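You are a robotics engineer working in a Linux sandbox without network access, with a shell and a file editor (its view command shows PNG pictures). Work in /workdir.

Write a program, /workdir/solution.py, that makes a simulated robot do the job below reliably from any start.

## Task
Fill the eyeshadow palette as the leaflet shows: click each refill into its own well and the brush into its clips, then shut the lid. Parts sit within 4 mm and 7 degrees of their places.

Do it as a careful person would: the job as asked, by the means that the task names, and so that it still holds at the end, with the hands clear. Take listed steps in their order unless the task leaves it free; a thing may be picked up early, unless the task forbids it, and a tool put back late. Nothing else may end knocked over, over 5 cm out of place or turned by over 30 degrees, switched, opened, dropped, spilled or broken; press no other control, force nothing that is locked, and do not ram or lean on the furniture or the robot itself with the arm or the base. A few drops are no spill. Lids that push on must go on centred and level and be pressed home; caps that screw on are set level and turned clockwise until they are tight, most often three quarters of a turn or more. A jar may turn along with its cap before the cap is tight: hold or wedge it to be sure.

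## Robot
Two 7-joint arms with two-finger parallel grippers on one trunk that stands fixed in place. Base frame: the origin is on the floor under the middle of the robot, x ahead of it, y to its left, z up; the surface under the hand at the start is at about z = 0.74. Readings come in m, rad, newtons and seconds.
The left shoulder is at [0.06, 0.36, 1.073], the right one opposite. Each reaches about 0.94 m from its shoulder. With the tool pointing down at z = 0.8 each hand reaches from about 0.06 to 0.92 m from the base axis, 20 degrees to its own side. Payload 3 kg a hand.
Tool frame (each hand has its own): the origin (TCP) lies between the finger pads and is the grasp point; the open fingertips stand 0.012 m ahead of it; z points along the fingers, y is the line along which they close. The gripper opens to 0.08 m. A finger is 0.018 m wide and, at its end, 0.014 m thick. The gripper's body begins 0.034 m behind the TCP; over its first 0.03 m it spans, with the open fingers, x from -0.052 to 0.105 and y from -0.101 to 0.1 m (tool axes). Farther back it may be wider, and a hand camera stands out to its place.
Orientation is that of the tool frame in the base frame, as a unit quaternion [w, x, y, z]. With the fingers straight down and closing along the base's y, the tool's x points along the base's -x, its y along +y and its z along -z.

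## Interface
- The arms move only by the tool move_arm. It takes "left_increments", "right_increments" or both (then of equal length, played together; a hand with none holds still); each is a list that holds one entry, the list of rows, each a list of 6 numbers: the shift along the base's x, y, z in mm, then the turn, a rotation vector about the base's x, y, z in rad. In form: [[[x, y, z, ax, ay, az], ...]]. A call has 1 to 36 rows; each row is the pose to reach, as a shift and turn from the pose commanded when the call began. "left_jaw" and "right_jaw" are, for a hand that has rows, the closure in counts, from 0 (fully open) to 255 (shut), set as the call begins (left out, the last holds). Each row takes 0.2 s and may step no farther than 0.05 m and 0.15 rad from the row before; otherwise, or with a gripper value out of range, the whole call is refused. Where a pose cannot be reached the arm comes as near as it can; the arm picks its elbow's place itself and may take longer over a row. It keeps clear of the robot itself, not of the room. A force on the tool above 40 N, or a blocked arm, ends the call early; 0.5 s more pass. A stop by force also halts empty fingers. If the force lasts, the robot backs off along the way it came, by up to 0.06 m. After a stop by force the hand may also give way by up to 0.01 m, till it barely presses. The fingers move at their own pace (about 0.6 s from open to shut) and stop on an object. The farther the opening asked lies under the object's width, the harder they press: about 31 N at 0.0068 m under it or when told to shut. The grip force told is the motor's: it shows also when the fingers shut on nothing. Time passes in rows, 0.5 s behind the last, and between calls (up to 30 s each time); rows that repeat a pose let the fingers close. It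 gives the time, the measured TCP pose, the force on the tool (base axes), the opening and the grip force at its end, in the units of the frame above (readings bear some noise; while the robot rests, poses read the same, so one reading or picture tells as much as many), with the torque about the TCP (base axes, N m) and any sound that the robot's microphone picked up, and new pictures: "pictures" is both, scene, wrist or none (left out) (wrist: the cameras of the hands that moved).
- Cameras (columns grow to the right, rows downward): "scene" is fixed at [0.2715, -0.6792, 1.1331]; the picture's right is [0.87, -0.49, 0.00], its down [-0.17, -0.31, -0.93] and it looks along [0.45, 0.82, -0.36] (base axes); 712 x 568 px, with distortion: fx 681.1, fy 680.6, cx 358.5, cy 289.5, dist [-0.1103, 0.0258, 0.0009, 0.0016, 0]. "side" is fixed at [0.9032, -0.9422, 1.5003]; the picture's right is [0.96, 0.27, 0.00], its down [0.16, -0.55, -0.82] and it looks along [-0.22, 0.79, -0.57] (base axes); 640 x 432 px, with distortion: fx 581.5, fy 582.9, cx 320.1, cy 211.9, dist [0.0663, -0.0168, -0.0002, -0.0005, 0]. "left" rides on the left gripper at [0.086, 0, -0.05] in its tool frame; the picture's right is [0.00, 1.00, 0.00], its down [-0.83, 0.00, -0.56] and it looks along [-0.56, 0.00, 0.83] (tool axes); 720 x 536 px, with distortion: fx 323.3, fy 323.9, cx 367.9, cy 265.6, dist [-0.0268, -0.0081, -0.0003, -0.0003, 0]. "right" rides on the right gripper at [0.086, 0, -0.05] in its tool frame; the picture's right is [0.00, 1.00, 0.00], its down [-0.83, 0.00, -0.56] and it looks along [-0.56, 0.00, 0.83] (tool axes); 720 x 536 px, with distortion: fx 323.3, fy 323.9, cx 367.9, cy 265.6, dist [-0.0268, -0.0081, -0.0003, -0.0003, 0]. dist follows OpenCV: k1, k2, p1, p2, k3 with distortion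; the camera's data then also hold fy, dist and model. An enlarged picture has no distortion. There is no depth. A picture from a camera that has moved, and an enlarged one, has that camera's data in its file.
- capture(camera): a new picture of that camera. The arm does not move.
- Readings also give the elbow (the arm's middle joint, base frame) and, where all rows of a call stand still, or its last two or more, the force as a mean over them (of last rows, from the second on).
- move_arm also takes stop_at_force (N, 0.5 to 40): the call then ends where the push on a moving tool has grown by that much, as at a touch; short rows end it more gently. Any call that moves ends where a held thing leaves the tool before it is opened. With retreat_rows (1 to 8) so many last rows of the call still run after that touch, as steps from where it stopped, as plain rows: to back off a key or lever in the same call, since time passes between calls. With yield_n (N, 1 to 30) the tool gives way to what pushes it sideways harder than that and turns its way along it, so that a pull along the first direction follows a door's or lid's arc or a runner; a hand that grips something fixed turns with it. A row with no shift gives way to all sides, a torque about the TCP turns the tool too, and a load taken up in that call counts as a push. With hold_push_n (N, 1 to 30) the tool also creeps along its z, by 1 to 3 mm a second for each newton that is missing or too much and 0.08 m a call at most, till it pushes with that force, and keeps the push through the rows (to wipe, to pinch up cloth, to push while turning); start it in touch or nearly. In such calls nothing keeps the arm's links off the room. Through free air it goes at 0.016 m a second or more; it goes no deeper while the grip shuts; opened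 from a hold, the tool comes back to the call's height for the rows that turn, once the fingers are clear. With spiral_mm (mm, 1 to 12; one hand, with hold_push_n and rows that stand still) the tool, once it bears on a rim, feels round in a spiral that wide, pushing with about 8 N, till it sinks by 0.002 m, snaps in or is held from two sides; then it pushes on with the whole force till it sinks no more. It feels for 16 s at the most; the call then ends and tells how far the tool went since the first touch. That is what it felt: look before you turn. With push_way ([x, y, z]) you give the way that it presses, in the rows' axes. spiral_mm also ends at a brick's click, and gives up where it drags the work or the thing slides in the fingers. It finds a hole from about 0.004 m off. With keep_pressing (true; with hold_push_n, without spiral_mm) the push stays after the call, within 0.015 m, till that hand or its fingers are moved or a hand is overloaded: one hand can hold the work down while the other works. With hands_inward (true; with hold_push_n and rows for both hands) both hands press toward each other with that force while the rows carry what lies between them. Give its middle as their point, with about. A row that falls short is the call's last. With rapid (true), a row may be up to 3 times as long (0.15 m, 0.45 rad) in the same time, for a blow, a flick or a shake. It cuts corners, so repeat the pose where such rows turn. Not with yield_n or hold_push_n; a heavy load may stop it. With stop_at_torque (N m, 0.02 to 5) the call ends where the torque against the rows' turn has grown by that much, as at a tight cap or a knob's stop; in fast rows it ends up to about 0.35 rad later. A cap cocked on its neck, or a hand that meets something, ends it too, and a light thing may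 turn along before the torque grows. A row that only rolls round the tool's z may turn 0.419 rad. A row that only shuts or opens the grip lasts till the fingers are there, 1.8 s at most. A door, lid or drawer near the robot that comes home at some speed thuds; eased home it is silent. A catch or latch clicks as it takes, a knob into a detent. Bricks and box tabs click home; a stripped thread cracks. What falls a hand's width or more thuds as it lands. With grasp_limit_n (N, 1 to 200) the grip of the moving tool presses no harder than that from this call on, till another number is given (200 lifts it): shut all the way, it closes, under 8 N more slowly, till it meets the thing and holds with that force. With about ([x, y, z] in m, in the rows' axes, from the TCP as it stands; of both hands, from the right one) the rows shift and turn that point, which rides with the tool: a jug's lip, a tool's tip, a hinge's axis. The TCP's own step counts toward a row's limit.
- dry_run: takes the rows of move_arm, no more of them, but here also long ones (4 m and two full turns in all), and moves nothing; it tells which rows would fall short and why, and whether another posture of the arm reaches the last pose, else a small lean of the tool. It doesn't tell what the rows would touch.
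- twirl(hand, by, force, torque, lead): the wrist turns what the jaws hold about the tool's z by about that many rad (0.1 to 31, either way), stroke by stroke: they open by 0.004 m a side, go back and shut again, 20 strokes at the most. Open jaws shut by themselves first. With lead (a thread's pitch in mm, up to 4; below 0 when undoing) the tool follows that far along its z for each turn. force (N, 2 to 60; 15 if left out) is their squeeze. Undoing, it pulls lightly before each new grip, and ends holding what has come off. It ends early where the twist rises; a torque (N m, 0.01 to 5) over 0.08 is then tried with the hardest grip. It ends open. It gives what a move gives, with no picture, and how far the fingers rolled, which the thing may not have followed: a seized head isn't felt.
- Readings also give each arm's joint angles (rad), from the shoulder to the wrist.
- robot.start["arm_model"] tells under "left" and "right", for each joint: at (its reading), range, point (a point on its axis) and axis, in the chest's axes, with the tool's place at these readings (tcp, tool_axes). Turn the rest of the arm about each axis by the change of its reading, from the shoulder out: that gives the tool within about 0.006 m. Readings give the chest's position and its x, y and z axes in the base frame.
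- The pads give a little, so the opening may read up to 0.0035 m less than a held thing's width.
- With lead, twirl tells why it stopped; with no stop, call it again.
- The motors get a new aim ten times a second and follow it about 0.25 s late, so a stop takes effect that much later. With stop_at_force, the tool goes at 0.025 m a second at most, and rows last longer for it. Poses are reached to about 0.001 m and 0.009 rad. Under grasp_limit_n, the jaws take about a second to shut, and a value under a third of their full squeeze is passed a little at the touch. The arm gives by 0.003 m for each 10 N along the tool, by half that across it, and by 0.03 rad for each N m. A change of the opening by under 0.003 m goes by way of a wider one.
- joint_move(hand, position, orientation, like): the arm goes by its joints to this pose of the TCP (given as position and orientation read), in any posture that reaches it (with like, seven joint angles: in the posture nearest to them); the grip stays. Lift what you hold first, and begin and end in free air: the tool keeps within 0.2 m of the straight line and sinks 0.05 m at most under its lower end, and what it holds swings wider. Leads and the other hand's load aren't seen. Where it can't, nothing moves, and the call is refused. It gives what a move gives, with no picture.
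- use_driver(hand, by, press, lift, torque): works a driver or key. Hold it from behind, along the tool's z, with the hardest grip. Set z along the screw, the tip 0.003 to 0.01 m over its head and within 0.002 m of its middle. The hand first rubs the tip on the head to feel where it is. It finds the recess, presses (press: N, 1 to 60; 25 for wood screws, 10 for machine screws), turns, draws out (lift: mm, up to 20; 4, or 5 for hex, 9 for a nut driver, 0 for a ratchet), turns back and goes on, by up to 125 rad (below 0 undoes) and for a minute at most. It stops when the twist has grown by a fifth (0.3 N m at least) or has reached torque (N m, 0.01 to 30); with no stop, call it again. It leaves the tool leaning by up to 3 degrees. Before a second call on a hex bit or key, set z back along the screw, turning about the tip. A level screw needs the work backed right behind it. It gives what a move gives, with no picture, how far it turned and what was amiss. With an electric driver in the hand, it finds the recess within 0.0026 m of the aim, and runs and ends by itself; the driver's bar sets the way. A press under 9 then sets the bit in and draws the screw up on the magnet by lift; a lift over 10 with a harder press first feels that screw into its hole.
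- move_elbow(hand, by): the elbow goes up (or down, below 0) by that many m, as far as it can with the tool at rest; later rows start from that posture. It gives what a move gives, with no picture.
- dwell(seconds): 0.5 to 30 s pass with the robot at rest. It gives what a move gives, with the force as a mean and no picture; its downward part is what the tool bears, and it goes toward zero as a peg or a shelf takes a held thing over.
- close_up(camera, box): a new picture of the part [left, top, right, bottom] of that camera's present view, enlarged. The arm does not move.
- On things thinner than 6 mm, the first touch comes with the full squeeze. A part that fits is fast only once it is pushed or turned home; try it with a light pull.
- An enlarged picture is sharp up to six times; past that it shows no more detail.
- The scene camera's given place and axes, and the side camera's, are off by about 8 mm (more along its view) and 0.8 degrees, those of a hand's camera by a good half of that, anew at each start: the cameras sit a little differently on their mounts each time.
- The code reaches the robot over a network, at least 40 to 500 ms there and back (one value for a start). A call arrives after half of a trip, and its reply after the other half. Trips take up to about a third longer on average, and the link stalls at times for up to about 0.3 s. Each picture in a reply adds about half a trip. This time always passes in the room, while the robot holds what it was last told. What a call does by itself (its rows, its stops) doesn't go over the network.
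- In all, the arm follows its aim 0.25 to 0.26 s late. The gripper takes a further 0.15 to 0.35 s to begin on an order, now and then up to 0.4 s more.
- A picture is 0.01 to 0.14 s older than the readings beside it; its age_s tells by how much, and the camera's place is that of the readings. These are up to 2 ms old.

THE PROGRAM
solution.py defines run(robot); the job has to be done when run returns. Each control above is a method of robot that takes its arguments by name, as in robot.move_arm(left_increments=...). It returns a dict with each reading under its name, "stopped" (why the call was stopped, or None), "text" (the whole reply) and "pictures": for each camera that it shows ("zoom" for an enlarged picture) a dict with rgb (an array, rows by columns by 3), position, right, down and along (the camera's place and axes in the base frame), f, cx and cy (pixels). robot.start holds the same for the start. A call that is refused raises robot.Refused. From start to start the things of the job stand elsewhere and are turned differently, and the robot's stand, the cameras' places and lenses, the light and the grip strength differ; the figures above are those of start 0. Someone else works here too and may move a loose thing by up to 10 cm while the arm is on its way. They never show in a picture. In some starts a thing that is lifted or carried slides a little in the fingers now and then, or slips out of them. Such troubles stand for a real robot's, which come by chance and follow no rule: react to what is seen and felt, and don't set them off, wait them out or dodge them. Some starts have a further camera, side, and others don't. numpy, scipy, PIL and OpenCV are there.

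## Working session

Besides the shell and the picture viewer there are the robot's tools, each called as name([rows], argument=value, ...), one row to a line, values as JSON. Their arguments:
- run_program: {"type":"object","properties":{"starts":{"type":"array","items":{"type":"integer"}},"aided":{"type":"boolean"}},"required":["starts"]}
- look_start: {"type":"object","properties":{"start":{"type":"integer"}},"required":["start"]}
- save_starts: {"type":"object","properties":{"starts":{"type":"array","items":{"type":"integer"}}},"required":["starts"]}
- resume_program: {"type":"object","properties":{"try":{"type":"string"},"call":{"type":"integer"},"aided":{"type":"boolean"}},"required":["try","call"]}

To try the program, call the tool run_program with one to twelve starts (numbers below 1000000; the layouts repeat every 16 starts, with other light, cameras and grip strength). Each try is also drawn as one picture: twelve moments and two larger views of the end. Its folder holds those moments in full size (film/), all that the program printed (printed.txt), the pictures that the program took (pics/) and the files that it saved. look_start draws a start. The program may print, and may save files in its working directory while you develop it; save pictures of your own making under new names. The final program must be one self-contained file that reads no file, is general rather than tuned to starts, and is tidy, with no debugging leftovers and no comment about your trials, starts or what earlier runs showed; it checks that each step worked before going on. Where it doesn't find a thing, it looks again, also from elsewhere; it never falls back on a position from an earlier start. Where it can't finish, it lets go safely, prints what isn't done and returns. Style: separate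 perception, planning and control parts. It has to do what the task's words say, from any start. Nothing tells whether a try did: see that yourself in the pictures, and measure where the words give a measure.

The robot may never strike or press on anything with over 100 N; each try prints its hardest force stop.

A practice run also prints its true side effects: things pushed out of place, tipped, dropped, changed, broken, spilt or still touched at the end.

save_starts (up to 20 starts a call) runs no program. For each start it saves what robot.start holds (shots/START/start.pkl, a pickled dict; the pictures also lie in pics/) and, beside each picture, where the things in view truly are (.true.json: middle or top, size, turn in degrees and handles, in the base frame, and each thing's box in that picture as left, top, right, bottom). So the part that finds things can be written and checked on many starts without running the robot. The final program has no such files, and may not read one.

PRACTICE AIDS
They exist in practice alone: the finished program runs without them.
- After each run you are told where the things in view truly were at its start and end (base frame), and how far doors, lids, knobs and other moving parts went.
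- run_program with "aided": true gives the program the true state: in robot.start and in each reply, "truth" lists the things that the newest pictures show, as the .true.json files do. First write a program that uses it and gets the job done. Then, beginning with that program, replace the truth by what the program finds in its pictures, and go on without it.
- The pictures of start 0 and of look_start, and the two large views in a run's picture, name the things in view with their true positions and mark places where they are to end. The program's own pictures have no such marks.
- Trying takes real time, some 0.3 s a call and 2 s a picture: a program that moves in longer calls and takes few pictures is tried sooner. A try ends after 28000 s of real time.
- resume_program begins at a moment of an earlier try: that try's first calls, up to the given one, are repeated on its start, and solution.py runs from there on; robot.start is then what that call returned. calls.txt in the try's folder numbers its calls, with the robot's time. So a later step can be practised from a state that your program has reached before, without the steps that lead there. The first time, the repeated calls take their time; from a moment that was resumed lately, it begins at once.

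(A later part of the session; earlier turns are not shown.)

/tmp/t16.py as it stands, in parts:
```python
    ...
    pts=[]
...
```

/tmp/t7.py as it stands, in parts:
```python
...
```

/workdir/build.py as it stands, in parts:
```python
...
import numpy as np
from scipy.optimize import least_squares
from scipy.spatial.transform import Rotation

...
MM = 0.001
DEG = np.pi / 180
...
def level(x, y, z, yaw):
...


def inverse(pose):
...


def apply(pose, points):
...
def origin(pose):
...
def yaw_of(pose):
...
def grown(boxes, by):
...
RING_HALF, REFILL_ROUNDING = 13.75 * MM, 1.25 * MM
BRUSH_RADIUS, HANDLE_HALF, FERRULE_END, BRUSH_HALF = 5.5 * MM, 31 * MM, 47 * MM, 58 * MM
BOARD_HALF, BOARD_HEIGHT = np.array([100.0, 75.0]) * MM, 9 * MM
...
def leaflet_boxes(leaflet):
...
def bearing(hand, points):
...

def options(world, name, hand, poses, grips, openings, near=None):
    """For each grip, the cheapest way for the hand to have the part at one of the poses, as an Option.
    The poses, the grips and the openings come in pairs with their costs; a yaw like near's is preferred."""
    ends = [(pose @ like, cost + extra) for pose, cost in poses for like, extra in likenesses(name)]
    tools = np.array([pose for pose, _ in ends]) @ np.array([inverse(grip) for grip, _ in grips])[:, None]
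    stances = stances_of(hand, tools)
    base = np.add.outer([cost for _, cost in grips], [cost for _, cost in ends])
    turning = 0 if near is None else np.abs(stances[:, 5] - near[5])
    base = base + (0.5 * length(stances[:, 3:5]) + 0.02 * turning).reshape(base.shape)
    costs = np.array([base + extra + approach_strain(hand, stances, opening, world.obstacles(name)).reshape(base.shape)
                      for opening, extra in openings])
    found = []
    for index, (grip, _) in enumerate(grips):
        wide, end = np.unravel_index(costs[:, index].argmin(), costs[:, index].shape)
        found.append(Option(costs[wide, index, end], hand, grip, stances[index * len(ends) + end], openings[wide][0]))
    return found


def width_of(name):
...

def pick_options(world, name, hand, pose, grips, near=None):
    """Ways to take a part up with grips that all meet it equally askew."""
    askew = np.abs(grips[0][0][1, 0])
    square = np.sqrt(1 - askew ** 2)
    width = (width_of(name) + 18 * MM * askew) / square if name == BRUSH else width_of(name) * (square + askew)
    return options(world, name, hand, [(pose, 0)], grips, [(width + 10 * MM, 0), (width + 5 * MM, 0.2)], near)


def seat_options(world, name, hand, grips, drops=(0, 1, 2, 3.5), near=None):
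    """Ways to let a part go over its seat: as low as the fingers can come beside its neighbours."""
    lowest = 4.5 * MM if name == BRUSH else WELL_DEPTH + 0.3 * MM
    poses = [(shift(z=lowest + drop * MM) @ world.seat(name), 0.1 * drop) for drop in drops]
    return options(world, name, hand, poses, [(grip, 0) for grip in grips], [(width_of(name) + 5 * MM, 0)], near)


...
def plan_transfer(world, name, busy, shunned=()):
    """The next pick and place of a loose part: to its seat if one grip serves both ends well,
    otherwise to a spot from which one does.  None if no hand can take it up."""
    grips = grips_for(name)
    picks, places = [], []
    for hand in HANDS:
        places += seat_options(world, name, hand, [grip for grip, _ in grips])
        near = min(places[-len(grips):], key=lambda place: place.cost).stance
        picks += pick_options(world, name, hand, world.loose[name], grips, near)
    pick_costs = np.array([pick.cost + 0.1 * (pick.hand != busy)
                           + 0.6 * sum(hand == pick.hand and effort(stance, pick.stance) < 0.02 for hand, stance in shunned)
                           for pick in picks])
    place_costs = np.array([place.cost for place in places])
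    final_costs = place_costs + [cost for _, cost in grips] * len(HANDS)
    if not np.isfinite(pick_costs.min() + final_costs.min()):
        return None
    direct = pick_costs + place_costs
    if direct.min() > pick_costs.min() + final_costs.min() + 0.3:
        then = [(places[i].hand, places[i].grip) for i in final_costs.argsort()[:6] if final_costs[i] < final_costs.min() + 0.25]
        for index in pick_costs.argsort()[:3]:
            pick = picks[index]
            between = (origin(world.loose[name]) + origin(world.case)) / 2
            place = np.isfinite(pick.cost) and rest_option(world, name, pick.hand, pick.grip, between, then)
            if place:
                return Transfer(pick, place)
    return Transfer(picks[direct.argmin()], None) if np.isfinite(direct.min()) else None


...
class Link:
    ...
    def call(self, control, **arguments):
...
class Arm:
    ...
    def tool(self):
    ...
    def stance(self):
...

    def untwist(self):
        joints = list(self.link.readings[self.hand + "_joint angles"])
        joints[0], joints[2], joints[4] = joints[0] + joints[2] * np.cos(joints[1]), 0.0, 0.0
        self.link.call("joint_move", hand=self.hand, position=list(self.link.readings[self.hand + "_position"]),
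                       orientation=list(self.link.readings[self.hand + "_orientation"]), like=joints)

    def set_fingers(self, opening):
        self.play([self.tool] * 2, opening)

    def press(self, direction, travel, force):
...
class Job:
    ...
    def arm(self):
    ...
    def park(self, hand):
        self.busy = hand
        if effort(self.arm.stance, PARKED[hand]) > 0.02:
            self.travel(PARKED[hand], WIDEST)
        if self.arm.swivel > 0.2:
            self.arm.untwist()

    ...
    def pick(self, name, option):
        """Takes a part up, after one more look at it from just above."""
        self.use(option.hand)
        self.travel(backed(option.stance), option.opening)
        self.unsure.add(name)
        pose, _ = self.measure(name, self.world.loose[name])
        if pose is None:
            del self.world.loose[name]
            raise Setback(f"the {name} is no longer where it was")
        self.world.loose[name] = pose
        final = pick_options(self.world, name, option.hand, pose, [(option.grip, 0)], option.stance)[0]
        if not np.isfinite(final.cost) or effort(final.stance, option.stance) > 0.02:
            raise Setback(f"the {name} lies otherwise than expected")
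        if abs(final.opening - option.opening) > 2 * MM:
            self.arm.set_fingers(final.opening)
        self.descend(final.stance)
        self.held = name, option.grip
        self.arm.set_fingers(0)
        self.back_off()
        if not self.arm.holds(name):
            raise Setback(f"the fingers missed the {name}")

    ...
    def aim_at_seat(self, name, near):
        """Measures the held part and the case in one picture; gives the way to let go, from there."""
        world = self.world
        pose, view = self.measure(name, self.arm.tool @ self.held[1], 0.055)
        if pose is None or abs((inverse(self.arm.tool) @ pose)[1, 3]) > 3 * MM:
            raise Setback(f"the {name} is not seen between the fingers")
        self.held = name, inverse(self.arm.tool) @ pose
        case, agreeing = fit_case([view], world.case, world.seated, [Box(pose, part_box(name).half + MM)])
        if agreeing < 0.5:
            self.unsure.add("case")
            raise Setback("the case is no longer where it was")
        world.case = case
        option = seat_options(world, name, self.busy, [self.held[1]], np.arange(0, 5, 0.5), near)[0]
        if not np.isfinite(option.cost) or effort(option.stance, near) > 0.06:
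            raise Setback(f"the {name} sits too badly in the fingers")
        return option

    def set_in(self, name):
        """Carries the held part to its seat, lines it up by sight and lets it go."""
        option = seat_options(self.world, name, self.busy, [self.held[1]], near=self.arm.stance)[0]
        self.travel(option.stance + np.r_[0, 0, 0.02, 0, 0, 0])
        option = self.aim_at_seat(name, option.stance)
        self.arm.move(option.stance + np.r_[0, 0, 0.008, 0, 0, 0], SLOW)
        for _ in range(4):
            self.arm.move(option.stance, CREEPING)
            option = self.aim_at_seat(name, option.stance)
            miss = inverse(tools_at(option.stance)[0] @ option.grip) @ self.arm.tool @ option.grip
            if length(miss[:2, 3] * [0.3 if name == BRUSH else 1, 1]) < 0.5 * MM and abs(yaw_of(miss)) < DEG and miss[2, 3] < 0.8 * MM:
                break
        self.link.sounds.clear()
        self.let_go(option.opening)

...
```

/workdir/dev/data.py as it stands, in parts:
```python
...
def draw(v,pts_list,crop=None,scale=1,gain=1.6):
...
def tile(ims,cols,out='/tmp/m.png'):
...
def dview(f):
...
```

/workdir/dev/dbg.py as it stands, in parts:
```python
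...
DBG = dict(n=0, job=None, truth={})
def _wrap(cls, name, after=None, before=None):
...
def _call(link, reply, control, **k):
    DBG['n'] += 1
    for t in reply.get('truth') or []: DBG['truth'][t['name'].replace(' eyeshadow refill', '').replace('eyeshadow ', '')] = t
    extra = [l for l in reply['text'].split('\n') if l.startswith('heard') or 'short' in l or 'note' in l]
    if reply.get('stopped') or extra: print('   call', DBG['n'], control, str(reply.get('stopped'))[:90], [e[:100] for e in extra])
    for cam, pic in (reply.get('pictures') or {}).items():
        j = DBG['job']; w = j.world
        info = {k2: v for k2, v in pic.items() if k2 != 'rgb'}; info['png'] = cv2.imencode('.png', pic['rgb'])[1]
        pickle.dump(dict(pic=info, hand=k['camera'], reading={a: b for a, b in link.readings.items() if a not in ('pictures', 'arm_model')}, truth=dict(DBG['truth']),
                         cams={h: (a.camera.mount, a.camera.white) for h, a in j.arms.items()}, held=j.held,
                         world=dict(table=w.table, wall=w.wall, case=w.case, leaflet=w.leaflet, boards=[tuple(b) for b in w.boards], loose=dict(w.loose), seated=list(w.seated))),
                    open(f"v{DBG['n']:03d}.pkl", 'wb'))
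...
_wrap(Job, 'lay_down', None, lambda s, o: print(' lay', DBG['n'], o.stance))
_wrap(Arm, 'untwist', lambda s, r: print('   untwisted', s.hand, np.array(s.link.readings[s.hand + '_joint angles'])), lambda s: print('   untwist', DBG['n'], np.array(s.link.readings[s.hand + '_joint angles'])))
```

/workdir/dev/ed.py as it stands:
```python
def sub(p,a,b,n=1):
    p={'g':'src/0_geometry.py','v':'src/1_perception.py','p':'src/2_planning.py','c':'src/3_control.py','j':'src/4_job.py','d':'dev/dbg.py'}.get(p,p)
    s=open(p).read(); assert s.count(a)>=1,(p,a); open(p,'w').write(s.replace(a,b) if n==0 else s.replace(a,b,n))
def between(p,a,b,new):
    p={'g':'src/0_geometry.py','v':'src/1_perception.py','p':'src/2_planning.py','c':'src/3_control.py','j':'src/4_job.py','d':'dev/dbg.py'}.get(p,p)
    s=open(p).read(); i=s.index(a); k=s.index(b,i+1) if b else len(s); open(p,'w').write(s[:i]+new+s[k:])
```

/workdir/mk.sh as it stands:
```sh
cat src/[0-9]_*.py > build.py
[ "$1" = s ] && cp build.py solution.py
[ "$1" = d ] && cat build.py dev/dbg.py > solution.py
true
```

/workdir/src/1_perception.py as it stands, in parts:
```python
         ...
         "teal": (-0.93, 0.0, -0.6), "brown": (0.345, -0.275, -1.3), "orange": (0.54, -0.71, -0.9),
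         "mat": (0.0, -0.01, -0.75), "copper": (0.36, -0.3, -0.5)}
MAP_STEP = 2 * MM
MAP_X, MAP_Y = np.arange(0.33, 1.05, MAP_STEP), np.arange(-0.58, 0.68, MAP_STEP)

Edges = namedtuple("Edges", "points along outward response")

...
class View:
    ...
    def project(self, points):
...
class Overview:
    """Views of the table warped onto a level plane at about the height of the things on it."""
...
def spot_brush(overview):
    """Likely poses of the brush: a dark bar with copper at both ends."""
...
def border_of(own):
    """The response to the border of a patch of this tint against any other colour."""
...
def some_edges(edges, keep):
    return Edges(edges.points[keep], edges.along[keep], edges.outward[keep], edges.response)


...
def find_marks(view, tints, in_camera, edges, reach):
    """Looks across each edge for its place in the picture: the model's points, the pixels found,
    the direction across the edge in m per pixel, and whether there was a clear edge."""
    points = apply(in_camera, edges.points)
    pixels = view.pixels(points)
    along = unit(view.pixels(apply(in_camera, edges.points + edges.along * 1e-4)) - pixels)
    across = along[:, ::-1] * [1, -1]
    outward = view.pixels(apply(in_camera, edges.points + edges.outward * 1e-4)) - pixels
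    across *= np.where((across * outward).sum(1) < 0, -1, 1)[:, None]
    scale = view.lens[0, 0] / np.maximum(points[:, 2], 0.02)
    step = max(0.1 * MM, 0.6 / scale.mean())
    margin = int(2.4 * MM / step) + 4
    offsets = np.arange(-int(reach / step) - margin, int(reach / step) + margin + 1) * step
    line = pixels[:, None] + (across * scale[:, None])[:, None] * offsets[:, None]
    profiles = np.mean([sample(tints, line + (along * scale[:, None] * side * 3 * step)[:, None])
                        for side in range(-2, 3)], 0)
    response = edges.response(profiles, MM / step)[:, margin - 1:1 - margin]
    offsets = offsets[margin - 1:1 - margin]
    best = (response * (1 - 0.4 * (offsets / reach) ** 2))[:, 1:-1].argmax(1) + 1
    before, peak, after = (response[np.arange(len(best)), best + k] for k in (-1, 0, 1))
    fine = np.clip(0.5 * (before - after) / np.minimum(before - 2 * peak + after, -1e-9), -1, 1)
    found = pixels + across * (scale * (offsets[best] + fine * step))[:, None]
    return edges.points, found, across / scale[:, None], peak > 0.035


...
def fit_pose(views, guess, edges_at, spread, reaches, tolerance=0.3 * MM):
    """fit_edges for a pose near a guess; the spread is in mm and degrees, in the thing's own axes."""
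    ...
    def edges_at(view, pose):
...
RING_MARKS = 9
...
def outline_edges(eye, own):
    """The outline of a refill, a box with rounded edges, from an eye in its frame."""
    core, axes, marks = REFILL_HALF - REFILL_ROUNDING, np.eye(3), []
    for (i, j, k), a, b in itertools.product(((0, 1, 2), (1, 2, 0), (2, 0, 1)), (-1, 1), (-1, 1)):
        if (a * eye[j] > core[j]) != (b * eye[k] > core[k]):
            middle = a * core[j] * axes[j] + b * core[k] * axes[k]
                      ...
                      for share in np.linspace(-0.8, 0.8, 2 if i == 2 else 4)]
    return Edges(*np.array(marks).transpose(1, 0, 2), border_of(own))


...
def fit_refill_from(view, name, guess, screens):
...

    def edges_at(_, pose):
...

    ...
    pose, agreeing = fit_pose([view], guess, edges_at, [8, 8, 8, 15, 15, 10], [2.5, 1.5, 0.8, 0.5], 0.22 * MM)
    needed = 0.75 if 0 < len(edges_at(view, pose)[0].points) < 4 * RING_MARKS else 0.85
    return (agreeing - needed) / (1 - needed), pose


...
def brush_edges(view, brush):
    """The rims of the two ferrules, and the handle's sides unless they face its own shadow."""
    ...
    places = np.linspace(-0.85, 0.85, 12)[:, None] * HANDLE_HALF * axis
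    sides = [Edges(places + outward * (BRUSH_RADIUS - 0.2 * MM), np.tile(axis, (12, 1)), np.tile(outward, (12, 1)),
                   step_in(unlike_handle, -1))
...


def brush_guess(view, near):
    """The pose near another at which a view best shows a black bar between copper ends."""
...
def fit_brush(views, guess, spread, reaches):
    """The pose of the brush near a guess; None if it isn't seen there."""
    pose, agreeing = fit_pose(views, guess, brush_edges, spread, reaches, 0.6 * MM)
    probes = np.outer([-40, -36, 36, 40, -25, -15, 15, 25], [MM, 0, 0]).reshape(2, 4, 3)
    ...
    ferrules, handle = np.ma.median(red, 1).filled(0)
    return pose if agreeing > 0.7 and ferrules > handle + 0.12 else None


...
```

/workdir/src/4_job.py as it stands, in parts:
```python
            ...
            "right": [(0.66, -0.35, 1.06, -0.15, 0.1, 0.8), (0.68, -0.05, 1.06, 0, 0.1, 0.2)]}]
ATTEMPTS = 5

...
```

```bash
cd /workdir && ls runs/012_start21/v0[4-6]*.pkl | sed 's/.*\///' | tr '\n' ' '; cat > /tmp/t17.py <<'E'
import sys; sys.path.insert(0,'/workdir/dev')
from data import *
run=sys.argv[1]; vs=[dview(f'runs/{run}/v{int(k):03d}.pkl') for k in sys.argv[2:]]; w=vs[0][1]; t=vs[0][2]['truth']['brush']; vs=[v[0] for v in vs]
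near=S.level(*t['centre'],np.radians(t['yaw'])) if not vs[0].d['held'] else vs[0].tool@vs[0].d['held'][1]
g=S.brush_guess(vs[0],near); print('guess',(S.inverse(near)@g)[:3,3]*1000)
p,ag=S.fit_pose(vs,g,S.brush_edges,[5,5,7,.01,8,4] if len(vs)>1 else [4,3,1,.01,2,3],[8,5,3,1.5,1],.6*S.MM); print(ag,S.origin(p)*1000,p[:3,0],t['centre'],t['yaw'],S.fit_brush(vs,g,[5,5,7,.01,8,4],[8,5,3,1.5,1]) is not None)
ims=[]
for v in vs:
    E=S.brush_edges(v,p); found=np.vstack([S.find_marks(v,v.tints,S.inverse(v.pose)@p,e,1.5*S.MM)[1] for e in E if len(e.points)])
    ims.append(draw(v,[(S.apply(p,np.vstack([e.points for e in E])),(0,255,0)),(found,(0,0,255))],(S.origin(near),.065,600),gain=1.6))
tile(ims,2)
E
python3 /tmp/t17.py 012_start21 50 52
```

```text
v040.pkl v042.pkl v044.pkl v046.pkl v050.pkl v052.pkl v056.pkl v058.pkl v063.pkl v067.pkl guess [4.095 1.217 0.   ]
0.9 [ 723.817 -286.306  754.19 ] [0.998 0.056 0.013] [0.725, -0.286, 0.754] 4.0 True
```

```bash
cd /workdir && cat > /tmp/t18.py <<'E'
import sys; sys.path.insert(0,'/workdir/dev')
from data import *
run='012_start21'; v1,w,d=dview(f'runs/{run}/v050.pkl'); v2=dview(f'runs/{run}/v052.pkl')[0]
vs=[dview(f'runs/{run}/v{k:03d}.pkl')[0] for k in(3,5,8,10)]
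for v in vs: v.camera.mount,v.camera.white=d['cams'][v.d['hand']]
ov=S.Overview(vs,w.table,S.grown(S.leaflet_boxes(w.leaflet),.006)); sp=S.spot_brush(ov)
for s in sp: print(S.origin(s),np.degrees(S.yaw_of(s)))
g=S.brush_guess(v1,sp[0]); print(S.origin(g),g[:3,0])
p,ag=S.fit_pose([v1,v2],g,S.brush_edges,[5,5,7,.01,8,4],[8,5,3,1.5,1],.6*S.MM); print(ag,S.origin(p)*1000,p[:3,0]); ims=[]
for v in(v1,v2):
    E=S.brush_edges(v,p); found=np.vstack([S.find_marks(v,v.tints,S.inverse(v.pose)@p,e,1.5*S.MM)[1] for e in E if len(e.points)])
    ims.append(draw(v,[(S.apply(p,np.vstack([e.points for e in E])),(0,255,0)),(found,(0,0,255)),(S.apply(g,np.outer(np.linspace(-.031,.031,9),[1,0,0])),(0,255,255))],(S.origin(g),.065,600),gain=1.6))
tile(ims,2)
E
python3 /tmp/t18.py
```

```text
[ 0.726 -0.286  0.75 ] 6.000000000000001
[ 0.67 -0.39  0.75] 59.99999999999999
[0.372 0.582 0.75 ] 174.0
[ 0.734 -0.284  0.75 ] [1. 0. 0.]
0.6833333333333333 [ 724.229 -286.045  753.846] [0.998 0.053 0.016]
```

View /tmp/m.png

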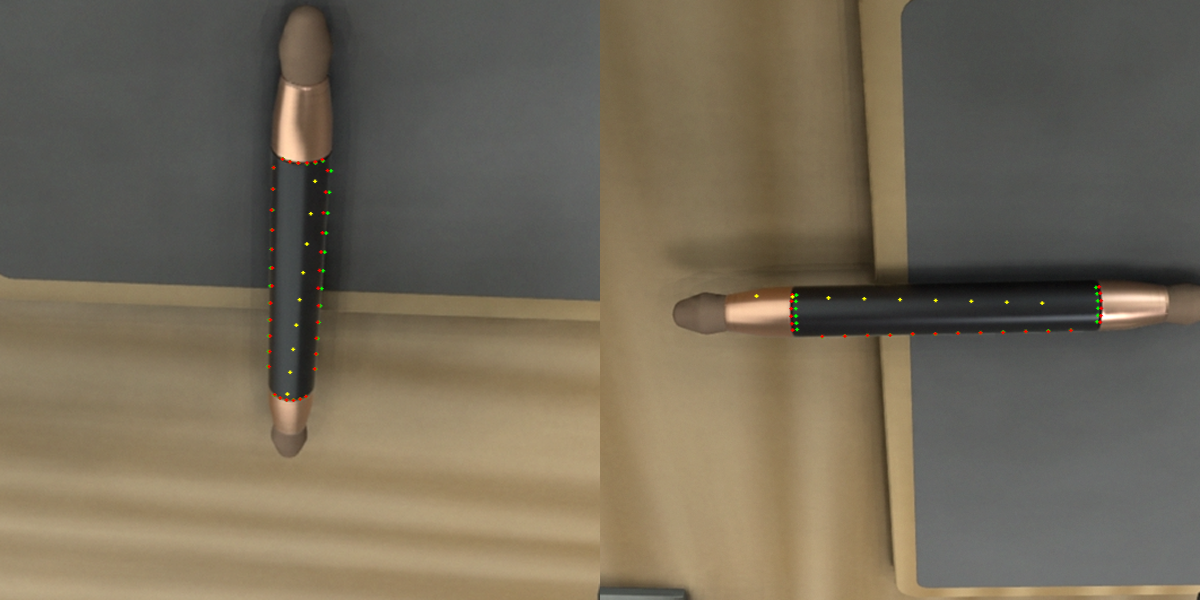

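```bash
cd /workdir && cat > /tmp/t19.py <<'E'
import sys; sys.path.insert(0,'/workdir/dev')
from data import *
for run,ks in(('012_start21',(50,52)),('011_start21',(48,50))):
    vs=[dview(f'runs/{run}/v{k:03d}.pkl')[0] for k in ks]
    for hh in(30.5,31,31.5,32):
        S.HANDLE_HALF=hh/1000; p=S.level(.7245,-.286,.754,.06)
        p,ag=S.fit_pose(vs,p,S.brush_edges,[5,5,7,.01,8,4],[3,1.5,1,1],.6*S.MM); out=[]
        for v in vs:
            for e in S.brush_edges(v,p):
                pts,found,across,clear=S.find_marks(v,v.tints,S.inverse(v.pose)@p,e,1.5*S.MM); m=-((v.project(S.apply(p,pts))-found)*across).sum(1)*1000; out+=[np.median(m[:6]),np.median(m[6:])]
        print(hh,round(ag,2),S.origin(p)*1000,np.round(out,1))
E
python3 /tmp/t19.py
```

```text
30.5 0.87 [ 723.306 -286.493  754.5  ] [-0.5 -0.5 -0.3  0.   0.4 -0.  -0.  -0.3 -1.   0. ]
31 0.9 [ 723.769 -286.362  754.244] [-0.5 -0.4 -0.4 -0.1  0.1 -0.  -0.  -0.1  1.3  0. ]
31.5 0.97 [ 724.172 -286.097  753.925] [-0.3 -0.1 -0.6 -0.3  0.  -0.  -0.   0.1  0.5  0. ]
32 0.92 [ 724.445 -286.015  753.687] [-0.2 -0.  -0.6 -0.4 -0.  -0.  -0.   0.3 -0.3 -0.2]
30.5 0.92 [ 723.893 -285.743  753.574] [-0.4 -0.1 -0.3 -0.3  0.1  0.   0.1 -0.1  1.5 -0. ]
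31 0.87 [ 724.322 -285.922  753.282] [-0.5 -0.3 -0.1 -0.1 -0.   0.1  0.1  0.   1.3 -0.1]
31.5 0.93 [ 724.809 -285.947  753.145] [-0.6 -0.4 -0.1 -0.  -0.4  0.2  0.1  0.2  0.4 -0. ]
32 0.83 [ 724.7   -285.868  752.939] [-0.5 -0.3 -0.2 -0.1 -0.1  0.   0.   0.6  0.  -0.6]
```

```bash
cd /workdir && python3 - <<'E'
import sys; sys.path.insert(0,'/workdir/dev')
from ed import *
sub('g',"BRUSH_RADIUS, HANDLE_HALF, FERRULE_END, BRUSH_HALF = 5.5 * MM, 31 * MM, 47 * MM, 58 * MM","BRUSH_RADIUS, HANDLE_HALF, BRUSH_HALF = 5.2 * MM, 31.8 * MM, 58 * MM")
sub('g',"from scipy.optimize import least_squares\n","")
sub('v',"outward * (BRUSH_RADIUS - 0.2 * MM)","outward * BRUSH_RADIUS")
sub('v',"spread, reaches, 0.6 * MM)","spread, reaches, 0.8 * MM)")
sub('v',"agreeing > 0.7 and ferrules","agreeing > 0.65 and ferrules")
sub('v',''',
         "mat": (0.0, -0.01, -0.75), "copper": (0.36, -0.3, -0.5)}''',''',
         "mat": (0.0, -0.01, -0.75)}''')
between('c','    def untwist(self):','    def set_fingers','''    def untwist(self):
        """Brings the elbow back into that plane; for a hand that stands upright in free air."""
        readings, way = self.link.readings, bearing(self.hand, origin(self.tool))
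        _, shoulder, _, elbow, _, wrist, _ = readings[self.hand + "_joint angles"]
        self.link.call("joint_move", hand=self.hand, position=list(readings[self.hand + "_position"]),
                       orientation=list(readings[self.hand + "_orientation"]),
                       like=[float(angle) for angle in (-way, shoulder, 0, elbow, 0, wrist, self.stance[5] - way)])

''')
sub('j',"< 0.5 * MM and abs(yaw_of(miss)) < DEG and miss[2, 3] < 0.8 * MM:","< 0.7 * MM and abs(yaw_of(miss)) < DEG and miss[2, 3] < MM:")
sub('j',"for _ in range(4):","for _ in range(6):")
sub('j',"if self.arm.swivel > 0.2:","if self.arm.swivel > 0.3:")
sub('d',"""_wrap(Arm, 'untwist', lambda s, r: print('   untwisted', s.hand, np.array(s.link.readings[s.hand + '_joint angles'])), lambda s: print('   untwist', DBG['n'], np.array(s.link.readings[s.hand + '_joint angles'])))""","""_wrap(Arm, 'untwist', lambda s, r: s.swivel > .15 and print('   untwisted', s.hand, np.array(s.link.readings[s.hand + '_joint angles'])))""")
sub('d',"if reply.get('stopped') or extra: print('   call', DBG['n'], control, str(reply.get('stopped'))[:90], [e[:100] for e in extra])","if reply.get('stopped') and 'as much as was asked' not in reply['stopped'] or extra: print('   call', DBG['n'], control, str(reply.get('stopped'))[:100].replace('the force on the tool changed by as much as was asked','F'), [e[:100] for e in extra])")
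E
sh mk.sh d; python3 /tmp/t7.py 2>&1 | tail -8
```

```text
24 4 True 1.0 [ 3.6  0.4 -5.5] -2.1 [0.748, 0.761] [ 0.02 -0.01]
25 4 True 0.75 [-1.  -0.2 -3. ] -4.4 [0.747, 0.762] [0.02 0.08]
26 4 True 1.0 [0.4 1.2 0.7] -0.9 [0.74, 0.751] [-0.15 -0.16 -0.  ]
27 4 True 1.0 [-2.6 -1.1  0.2] 1.3 [0.739, 0.752] [ 0.02 -0.06]
28 4 True 1.0 [-0.7 -0.7 -0.7] 3.6 [0.738, 0.758] [-0.09 -0.05  0.02]
29 4 True 1.0 [-1.8 -0.4  1.3] -4.6 [0.736, 0.76] [ 0.01 -0.  ]
30 4 True 1.0 [ 1.3 -0.2 -0.4] -0.1 [0.74, 0.751] [ 0.01 -0.1 ]
31 4 True 1.0 [ 4.   1.4 -5.3] -3.8 [0.748, 0.761] [-0.02 -0.01]
```

run_program(starts=[21], aided=true)

```text
start 21: the program ran to its end; ended at 493 s after 245 calls; force stops 0; side effects: none; picture: runs/013_start21/film.png
truly, at the start (base frame, m): palette case middle [0.661, -0.056, 0.751], turned -82.0 degrees; cream eyeshadow refill middle [0.695, 0.189, 0.756], turned -74.0 degrees; pink eyeshadow refill middle [0.544, -0.307, 0.747], turned 83.0 degrees; purple eyeshadow refill middle [0.639, 0.073, 0.747], turned -9.0 degrees; orange eyeshadow refill middle [0.683, 0.336, 0.747], turned 109.0 degrees; brown eyeshadow refill middle [0.601, 0.215, 0.747], turned 96.0 degrees; teal eyeshadow refill middle [0.688, -0.398, 0.747], turned -22.0 degrees; eyeshadow brush middle [0.725, -0.286, 0.754], turned 4.0 degrees; brush board middle [0.663, -0.26, 0.75], turned -87.0 degrees; refill board middle [0.695, 0.211, 0.744], turned -87.0 degrees; palette lid middle [0.768, -0.041, 0.797], turned to 125.0 degrees (shut 0.0, open 125.0); palette leaflet middle [0.9, 0.064, 0.873], turned -91.0 degrees
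truly, at the end (base frame, m): palette case middle [0.661, -0.056, 0.751], turned -82.0 degrees; cream eyeshadow refill middle [0.687, -0.008, 0.756], turned -82.0 degrees; pink eyeshadow refill middle [0.694, -0.051, 0.756], turned 98.0 degrees; purple eyeshadow refill middle [0.7, -0.095, 0.756], turned -82.0 degrees; orange eyeshadow refill middle [0.631, 0.06, 0.747], turned 30.0 degrees; brown eyeshadow refill middle [0.646, -0.058, 0.756], turned 98.0 degrees; teal eyeshadow refill middle [0.653, -0.102, 0.756], turned -82.0 degrees; eyeshadow brush middle [0.725, -0.286, 0.754], turned 4.0 degrees
truly, parts that move: palette lid turns from 0 (shut) to 125 (open) degrees: 125 at the start, 125 to 125 on the way, 125 at the end
fore press [1.19 1.48 3.14]
   call 136 move_arm stopped in row 8 (right hand): F; the commanded  ['heard: snap']
  press True 0.7761 [1.2, 0.2, 0.7]
done: teal
 pick 137 brown left grip[ 0.   0.  14.8] p-0.0 [0.6  0.21 0.76 0.01 0.01 0.11] 0.39
   untwisted right [ 0.04 -0.79 -0.23  2.81 -0.18  1.11 -0.05]
  held w 0.031 [601.  215.1 747.1] tilt 0.1 yaw -84
  aim 147 grip[ 0.3  0.6 14.1] p0.1 miss [-0.23  0.8  18.06] [-0.2  0.2 -0. ] drop 5.8
  aim 150 grip[ 0.9  0.5 14.3] p-2.1 miss [-1.26 -0.1   0.29] [ 0.2  2.  -0.1] drop 5.8
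  aim 152 grip[ 1.1  0.3 14.4] p-2.2 miss [-0.63  0.54 -0.09] [0.1 0.5 0.5] drop 5.8
  aim 154 grip[ 1.5  0.3 14. ] p-2.2 miss [ 0.06  0.48 -0.62] [-0.1 -0.2  0.2] drop 6.3
  before press [0.13 1.68 0.22]
   call 160 move_arm stopped in row 9 (left hand): F; the commanded p ['heard: snap']
  press True 0.7759 [-0.8, 1.3, -0.1]
done: brown
 pick 161 orange left grip[ 0.   0.  14.8] p-0.0 [ 0.68  0.34  0.76 -0.    0.01 -1.25] 0.39
  held w 0.0307 [683.4 336.2 746.9] tilt 0.3 yaw -71
setback: the orange sits too badly in the fingers
 lay 171 [ 0.63  0.06  0.76 -0.01 -0.06 -0.01]
 examine 178 orange 1 [631.   59.8 746.3] tilt 0.2 yaw -0 [0.631, 0.059, 0.747]
 pick 178 orange left grip[ 0.   0.  14.8] p-0.0 [ 0.63  0.06  0.76  0.   -0.   -1.58] 0.39
  held w 0.0307 [630.8  60.1 747.2] tilt 0.3 yaw -0
setback: the orange sits too badly in the fingers
 lay 187 [ 0.63  0.06  0.76  0.    0.01 -1.83]
 examine 194 orange 1 [630.6  58.  746.5] tilt 0.3 yaw -105 [0.631, 0.058, 0.747]
 pick 194 orange left grip[ 0.   0.  14.8] p-0.0 [ 0.63  0.06  0.76 -0.    0.   -1.83] 0.39
  held w 0.0312 [630.6  58.4 747. ] tilt 0.3 yaw -105
setback: the orange is not seen between the fingers
 lay 204 [ 0.63  0.06  0.76  0.   -0.    0.  ]
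 examine 211 orange 1 [628.9  61.1 746.9] tilt 0.1 yaw -0 [0.629, 0.061, 0.747]
 pick 211 orange right grip[ 0.   0.  14.8] p-0.0 [ 0.63  0.06  0.76 -0.    0.    1.56] 0.39
setback: the orange is no longer where it was
   untwisted right [ 0.04 -0.79 -0.23  2.81 -0.18  1.11 -0.04]
 examine 226 orange 1 [567.1  92.6 746.3] tilt 0.1 yaw 1 [0.567, 0.092, 0.747]
 pick 226 orange left grip[ 0.   0.  14.8] p-0.0 [ 0.57  0.09  0.76 -0.   -0.   -1.55] 0.38
  held w 0.0308 [566.9  92.5 747.2] tilt 0.4 yaw 2
  aim 234 grip[ 0.4  0.1 16.7] p-2.1 miss [-0.49  0.25 17.9 ] [-0.   2.3 -0.4] drop 5.3
setback: the orange is not seen between the fingers
 lay 238 [ 0.63  0.06  0.76  0.02 -0.03  0.53]
not done: orange, brush, shutting the lid
```

```bash
cd /workdir && python3 - <<'E'
import sys; sys.path.insert(0,'/workdir/dev')
from ed import *
between('c','    def untwist(self):','    def set_fingers','''    def untwist(self):
        """Brings the elbow back into that plane; for a hand that is parked."""
        readings, way = self.link.readings, abs(bearing(self.hand, origin(self.tool)))
        _, shoulder, _, elbow, _, wrist, _ = readings[self.hand + "_joint angles"]
        self.link.call("joint_move", hand=self.hand, position=list(readings[self.hand + "_position"]),
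                       orientation=list(readings[self.hand + "_orientation"]),
                       like=[float(angle) for angle in (-way, shoulder, 0, elbow, 0, wrist, -way)])

''')
E
sh mk.sh; sed -i 's/patch=S.patch_near.*/patch=None/' /tmp/t16.py; ls runs/013_start21/v{1[6-9],2}*.pkl | sed 's/.*\///' | tr '\n' ' '; python3 /tmp/t16.py 013_start21 orange 170 186 202 236 2>&1 | tail -8
```

```text
v163.pkl v170.pkl v178.pkl v180.pkl v186.pkl v194.pkl v197.pkl v203.pkl v211.pkl v214.pkl v216.pkl v218.pkl v222.pkl v224.pkl v226.pkl v228.pkl v234.pkl v237.pkl     v,w,d=dview(f'runs/{run}/v{k:03d}.pkl'); t=d['truth'][n]
          ~~~~~^^^^^^^^^^^^^^^^^^^^^^^^^^^^
  File "/workdir/dev/data.py", line 70, in dview
    d=load(f); d['pic']['rgb']=cv2.imdecode(d['pic']['png'],1); cams={}
  File "/workdir/dev/data.py", line 5, in load
    def load(f): return pickle.load(open(f,'rb'))
                                    ~~~~^^^^^^^^
FileNotFoundError: [Errno 2] No such file or directory: 'runs/013_start21/v202.pkl'
```

```bash
cd /workdir && python3 /tmp/t16.py 013_start21 orange 170 186 203 237 2>&1 | tail -8
```

```text
170 [639.2 -14.2 779.5] [0.639, -0.015, 0.78] [(0.83, 3), (0.88, 3), (0.59, 115), (0.3, 26), (0.4, 117), (0.83, 3), (0.64, 117)] tint [ 0.536 -0.68  -1.139]
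186 [639.1 -14.7 779.3] [0.639, -0.015, 0.78] [(0.88, 1), (0.83, 2), (0.54, 116), (0.24, 26), (0.35, 118), (0.83, 2), (0.53, 116)] tint [ 0.53  -0.673 -1.112]
203 None [0.64, -0.014, 0.781] [(0.73, 2), (0.73, 2), (0.55, 116), (0.4, 30), (0.15, 136), (0.73, 2), (0.37, 115)] tint [ 0.53  -0.671 -1.17 ]
237 None [0.64, -0.015, 0.761] [(0.73, 1), (0.71, 1), (0.42, 107), (0.08, 26), (0.37, 128), (0.68, 1), (0.65, 116)] tint [ 0.55  -0.697 -1.156]
```

View /tmp/m.png

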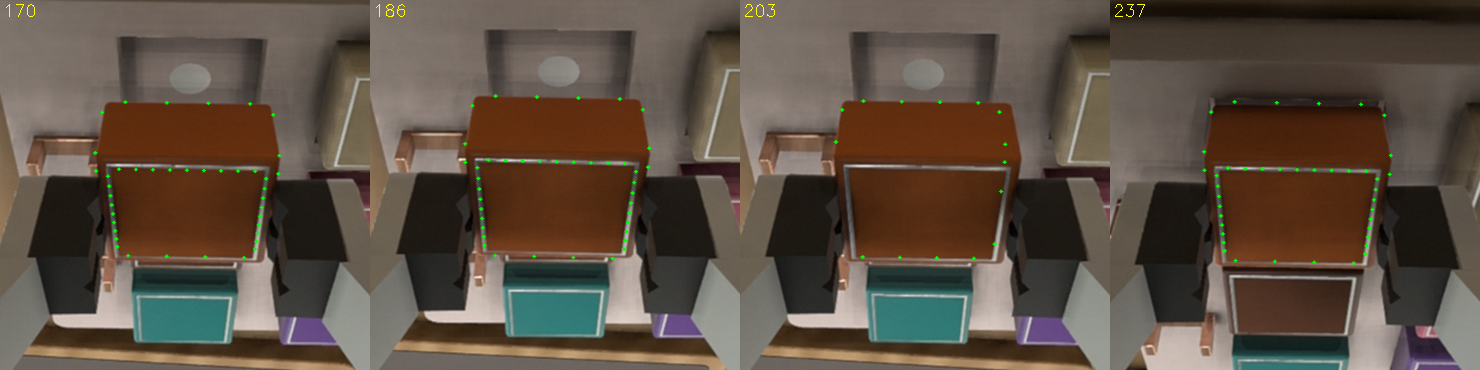

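```bash
cd /workdir && python3 - <<'E'
import sys; sys.path.insert(0,'/workdir/dev')
from ed import *
sub('v','Edges = namedtuple("Edges", "points along outward response")','Edges = namedtuple("Edges", "points along outward response weight", defaults=[1.0])')
sub('v',"    return Edges(edges.points[keep], edges.along[keep], edges.outward[keep], edges.response)","    return edges._replace(points=edges.points[keep], along=edges.along[keep], outward=edges.outward[keep])")
sub('v',"return edges.points, found, across / scale[:, None], peak > 0.035","return edges.points, found, edges.weight * across / scale[:, None], peak > 0.035")
sub('v',"the direction across the edge in m per pixel, and whether","the direction across the edge in weighted m per pixel, and whether")
sub('v',"border_of(own))\n","border_of(own), 0.35)\n")
sub('v',"    needed = 0.75 if 0 < len(edges_at(view, pose)[0].points) < 4 * RING_MARKS else 0.85\n","    needed = {0: 0.89, 4 * RING_MARKS: 0.85}.get(len(edges_at(view, pose)[0].points), 0.8)\n")
sub('p',"def options(world, name, hand, poses, grips, openings, near=None):","def options(world, name, hand, poses, grips, openings, near=None, keep_yaw=False):")
sub('p',"""a yaw like near's is preferred.\"\"\"""","""a yaw like that of the stance
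    `near` is preferred, or even kept.\"\"\"""")
sub('p',"0.02 * turning).reshape(base.shape)","0.02 * turning + np.where(keep_yaw & (turning > 0.6), np.inf, 0)).reshape(base.shape)")
sub('p',"def pick_options(world, name, hand, pose, grips, near=None):","def pick_options(world, name, hand, pose, grips, **yaw):")
sub('p',"(width + 5 * MM, 0.2)], near)","(width + 5 * MM, 0.2)], **yaw)")
sub('p',"drops=(0, 1, 2, 3.5), near=None):","drops=(0, 1, 2, 3.5), **yaw):")
sub('p',"[(width_of(name) + 5 * MM, 0)], near)","[(width_of(name) + 5 * MM, 0)], **yaw)")
sub('p',"world.loose[name], grips, near)","world.loose[name], grips, near=near)")
sub('j',"[(option.grip, 0)], option.stance)[0]","[(option.grip, 0)], near=option.stance, keep_yaw=True)[0]")
sub('j',"np.arange(0, 5, 0.5), near)[0]","np.arange(0, 5, 0.5), near=near, keep_yaw=True)[0]")
E
sh mk.sh d; python3 dev/evref.py old 011 012 013
```

```text
18 teal [ 0.8  0.5 -2.5  0.3] 0
013_start21/v133 teal [-0.8  0.4 -0.6  3.2] 0
013_start21/v147 pink none
013_start21/v147 pink none
013_start21/v170 brown none
013_start21/v170 brown none
013_start21/v186 brown none
013_start21/v186 brown none
013_start21/v203 brown none
013_start21/v203 brown none
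013_start21/v234 brown none
013_start21/v234 brown none
296 [-0.057  0.254 -0.227  0.173] [0.528 0.504 0.72  0.549] 31
```

```bash
cd /workdir && sed -i 's/^ATTEMPTS = 5/ATTEMPTS = 6/' src/4_job.py && sh mk.sh d && cat > dev/lg.sh <<'E'
# sh dev/lg.sh RUNPREFIX : setbacks and outcome of each try
for d in runs/$1*; do echo "== $d $(grep -c '^done' $d/printed.txt) done; $(tail -1 $d/printed.txt | cut -c1-120)"; grep -n -E "^setback|Traceback|Error|untwisted|note|blocked" $d/printed.txt | cut -c1-150 | head -${2:-12}; done
E
```

```text
(no output)
```

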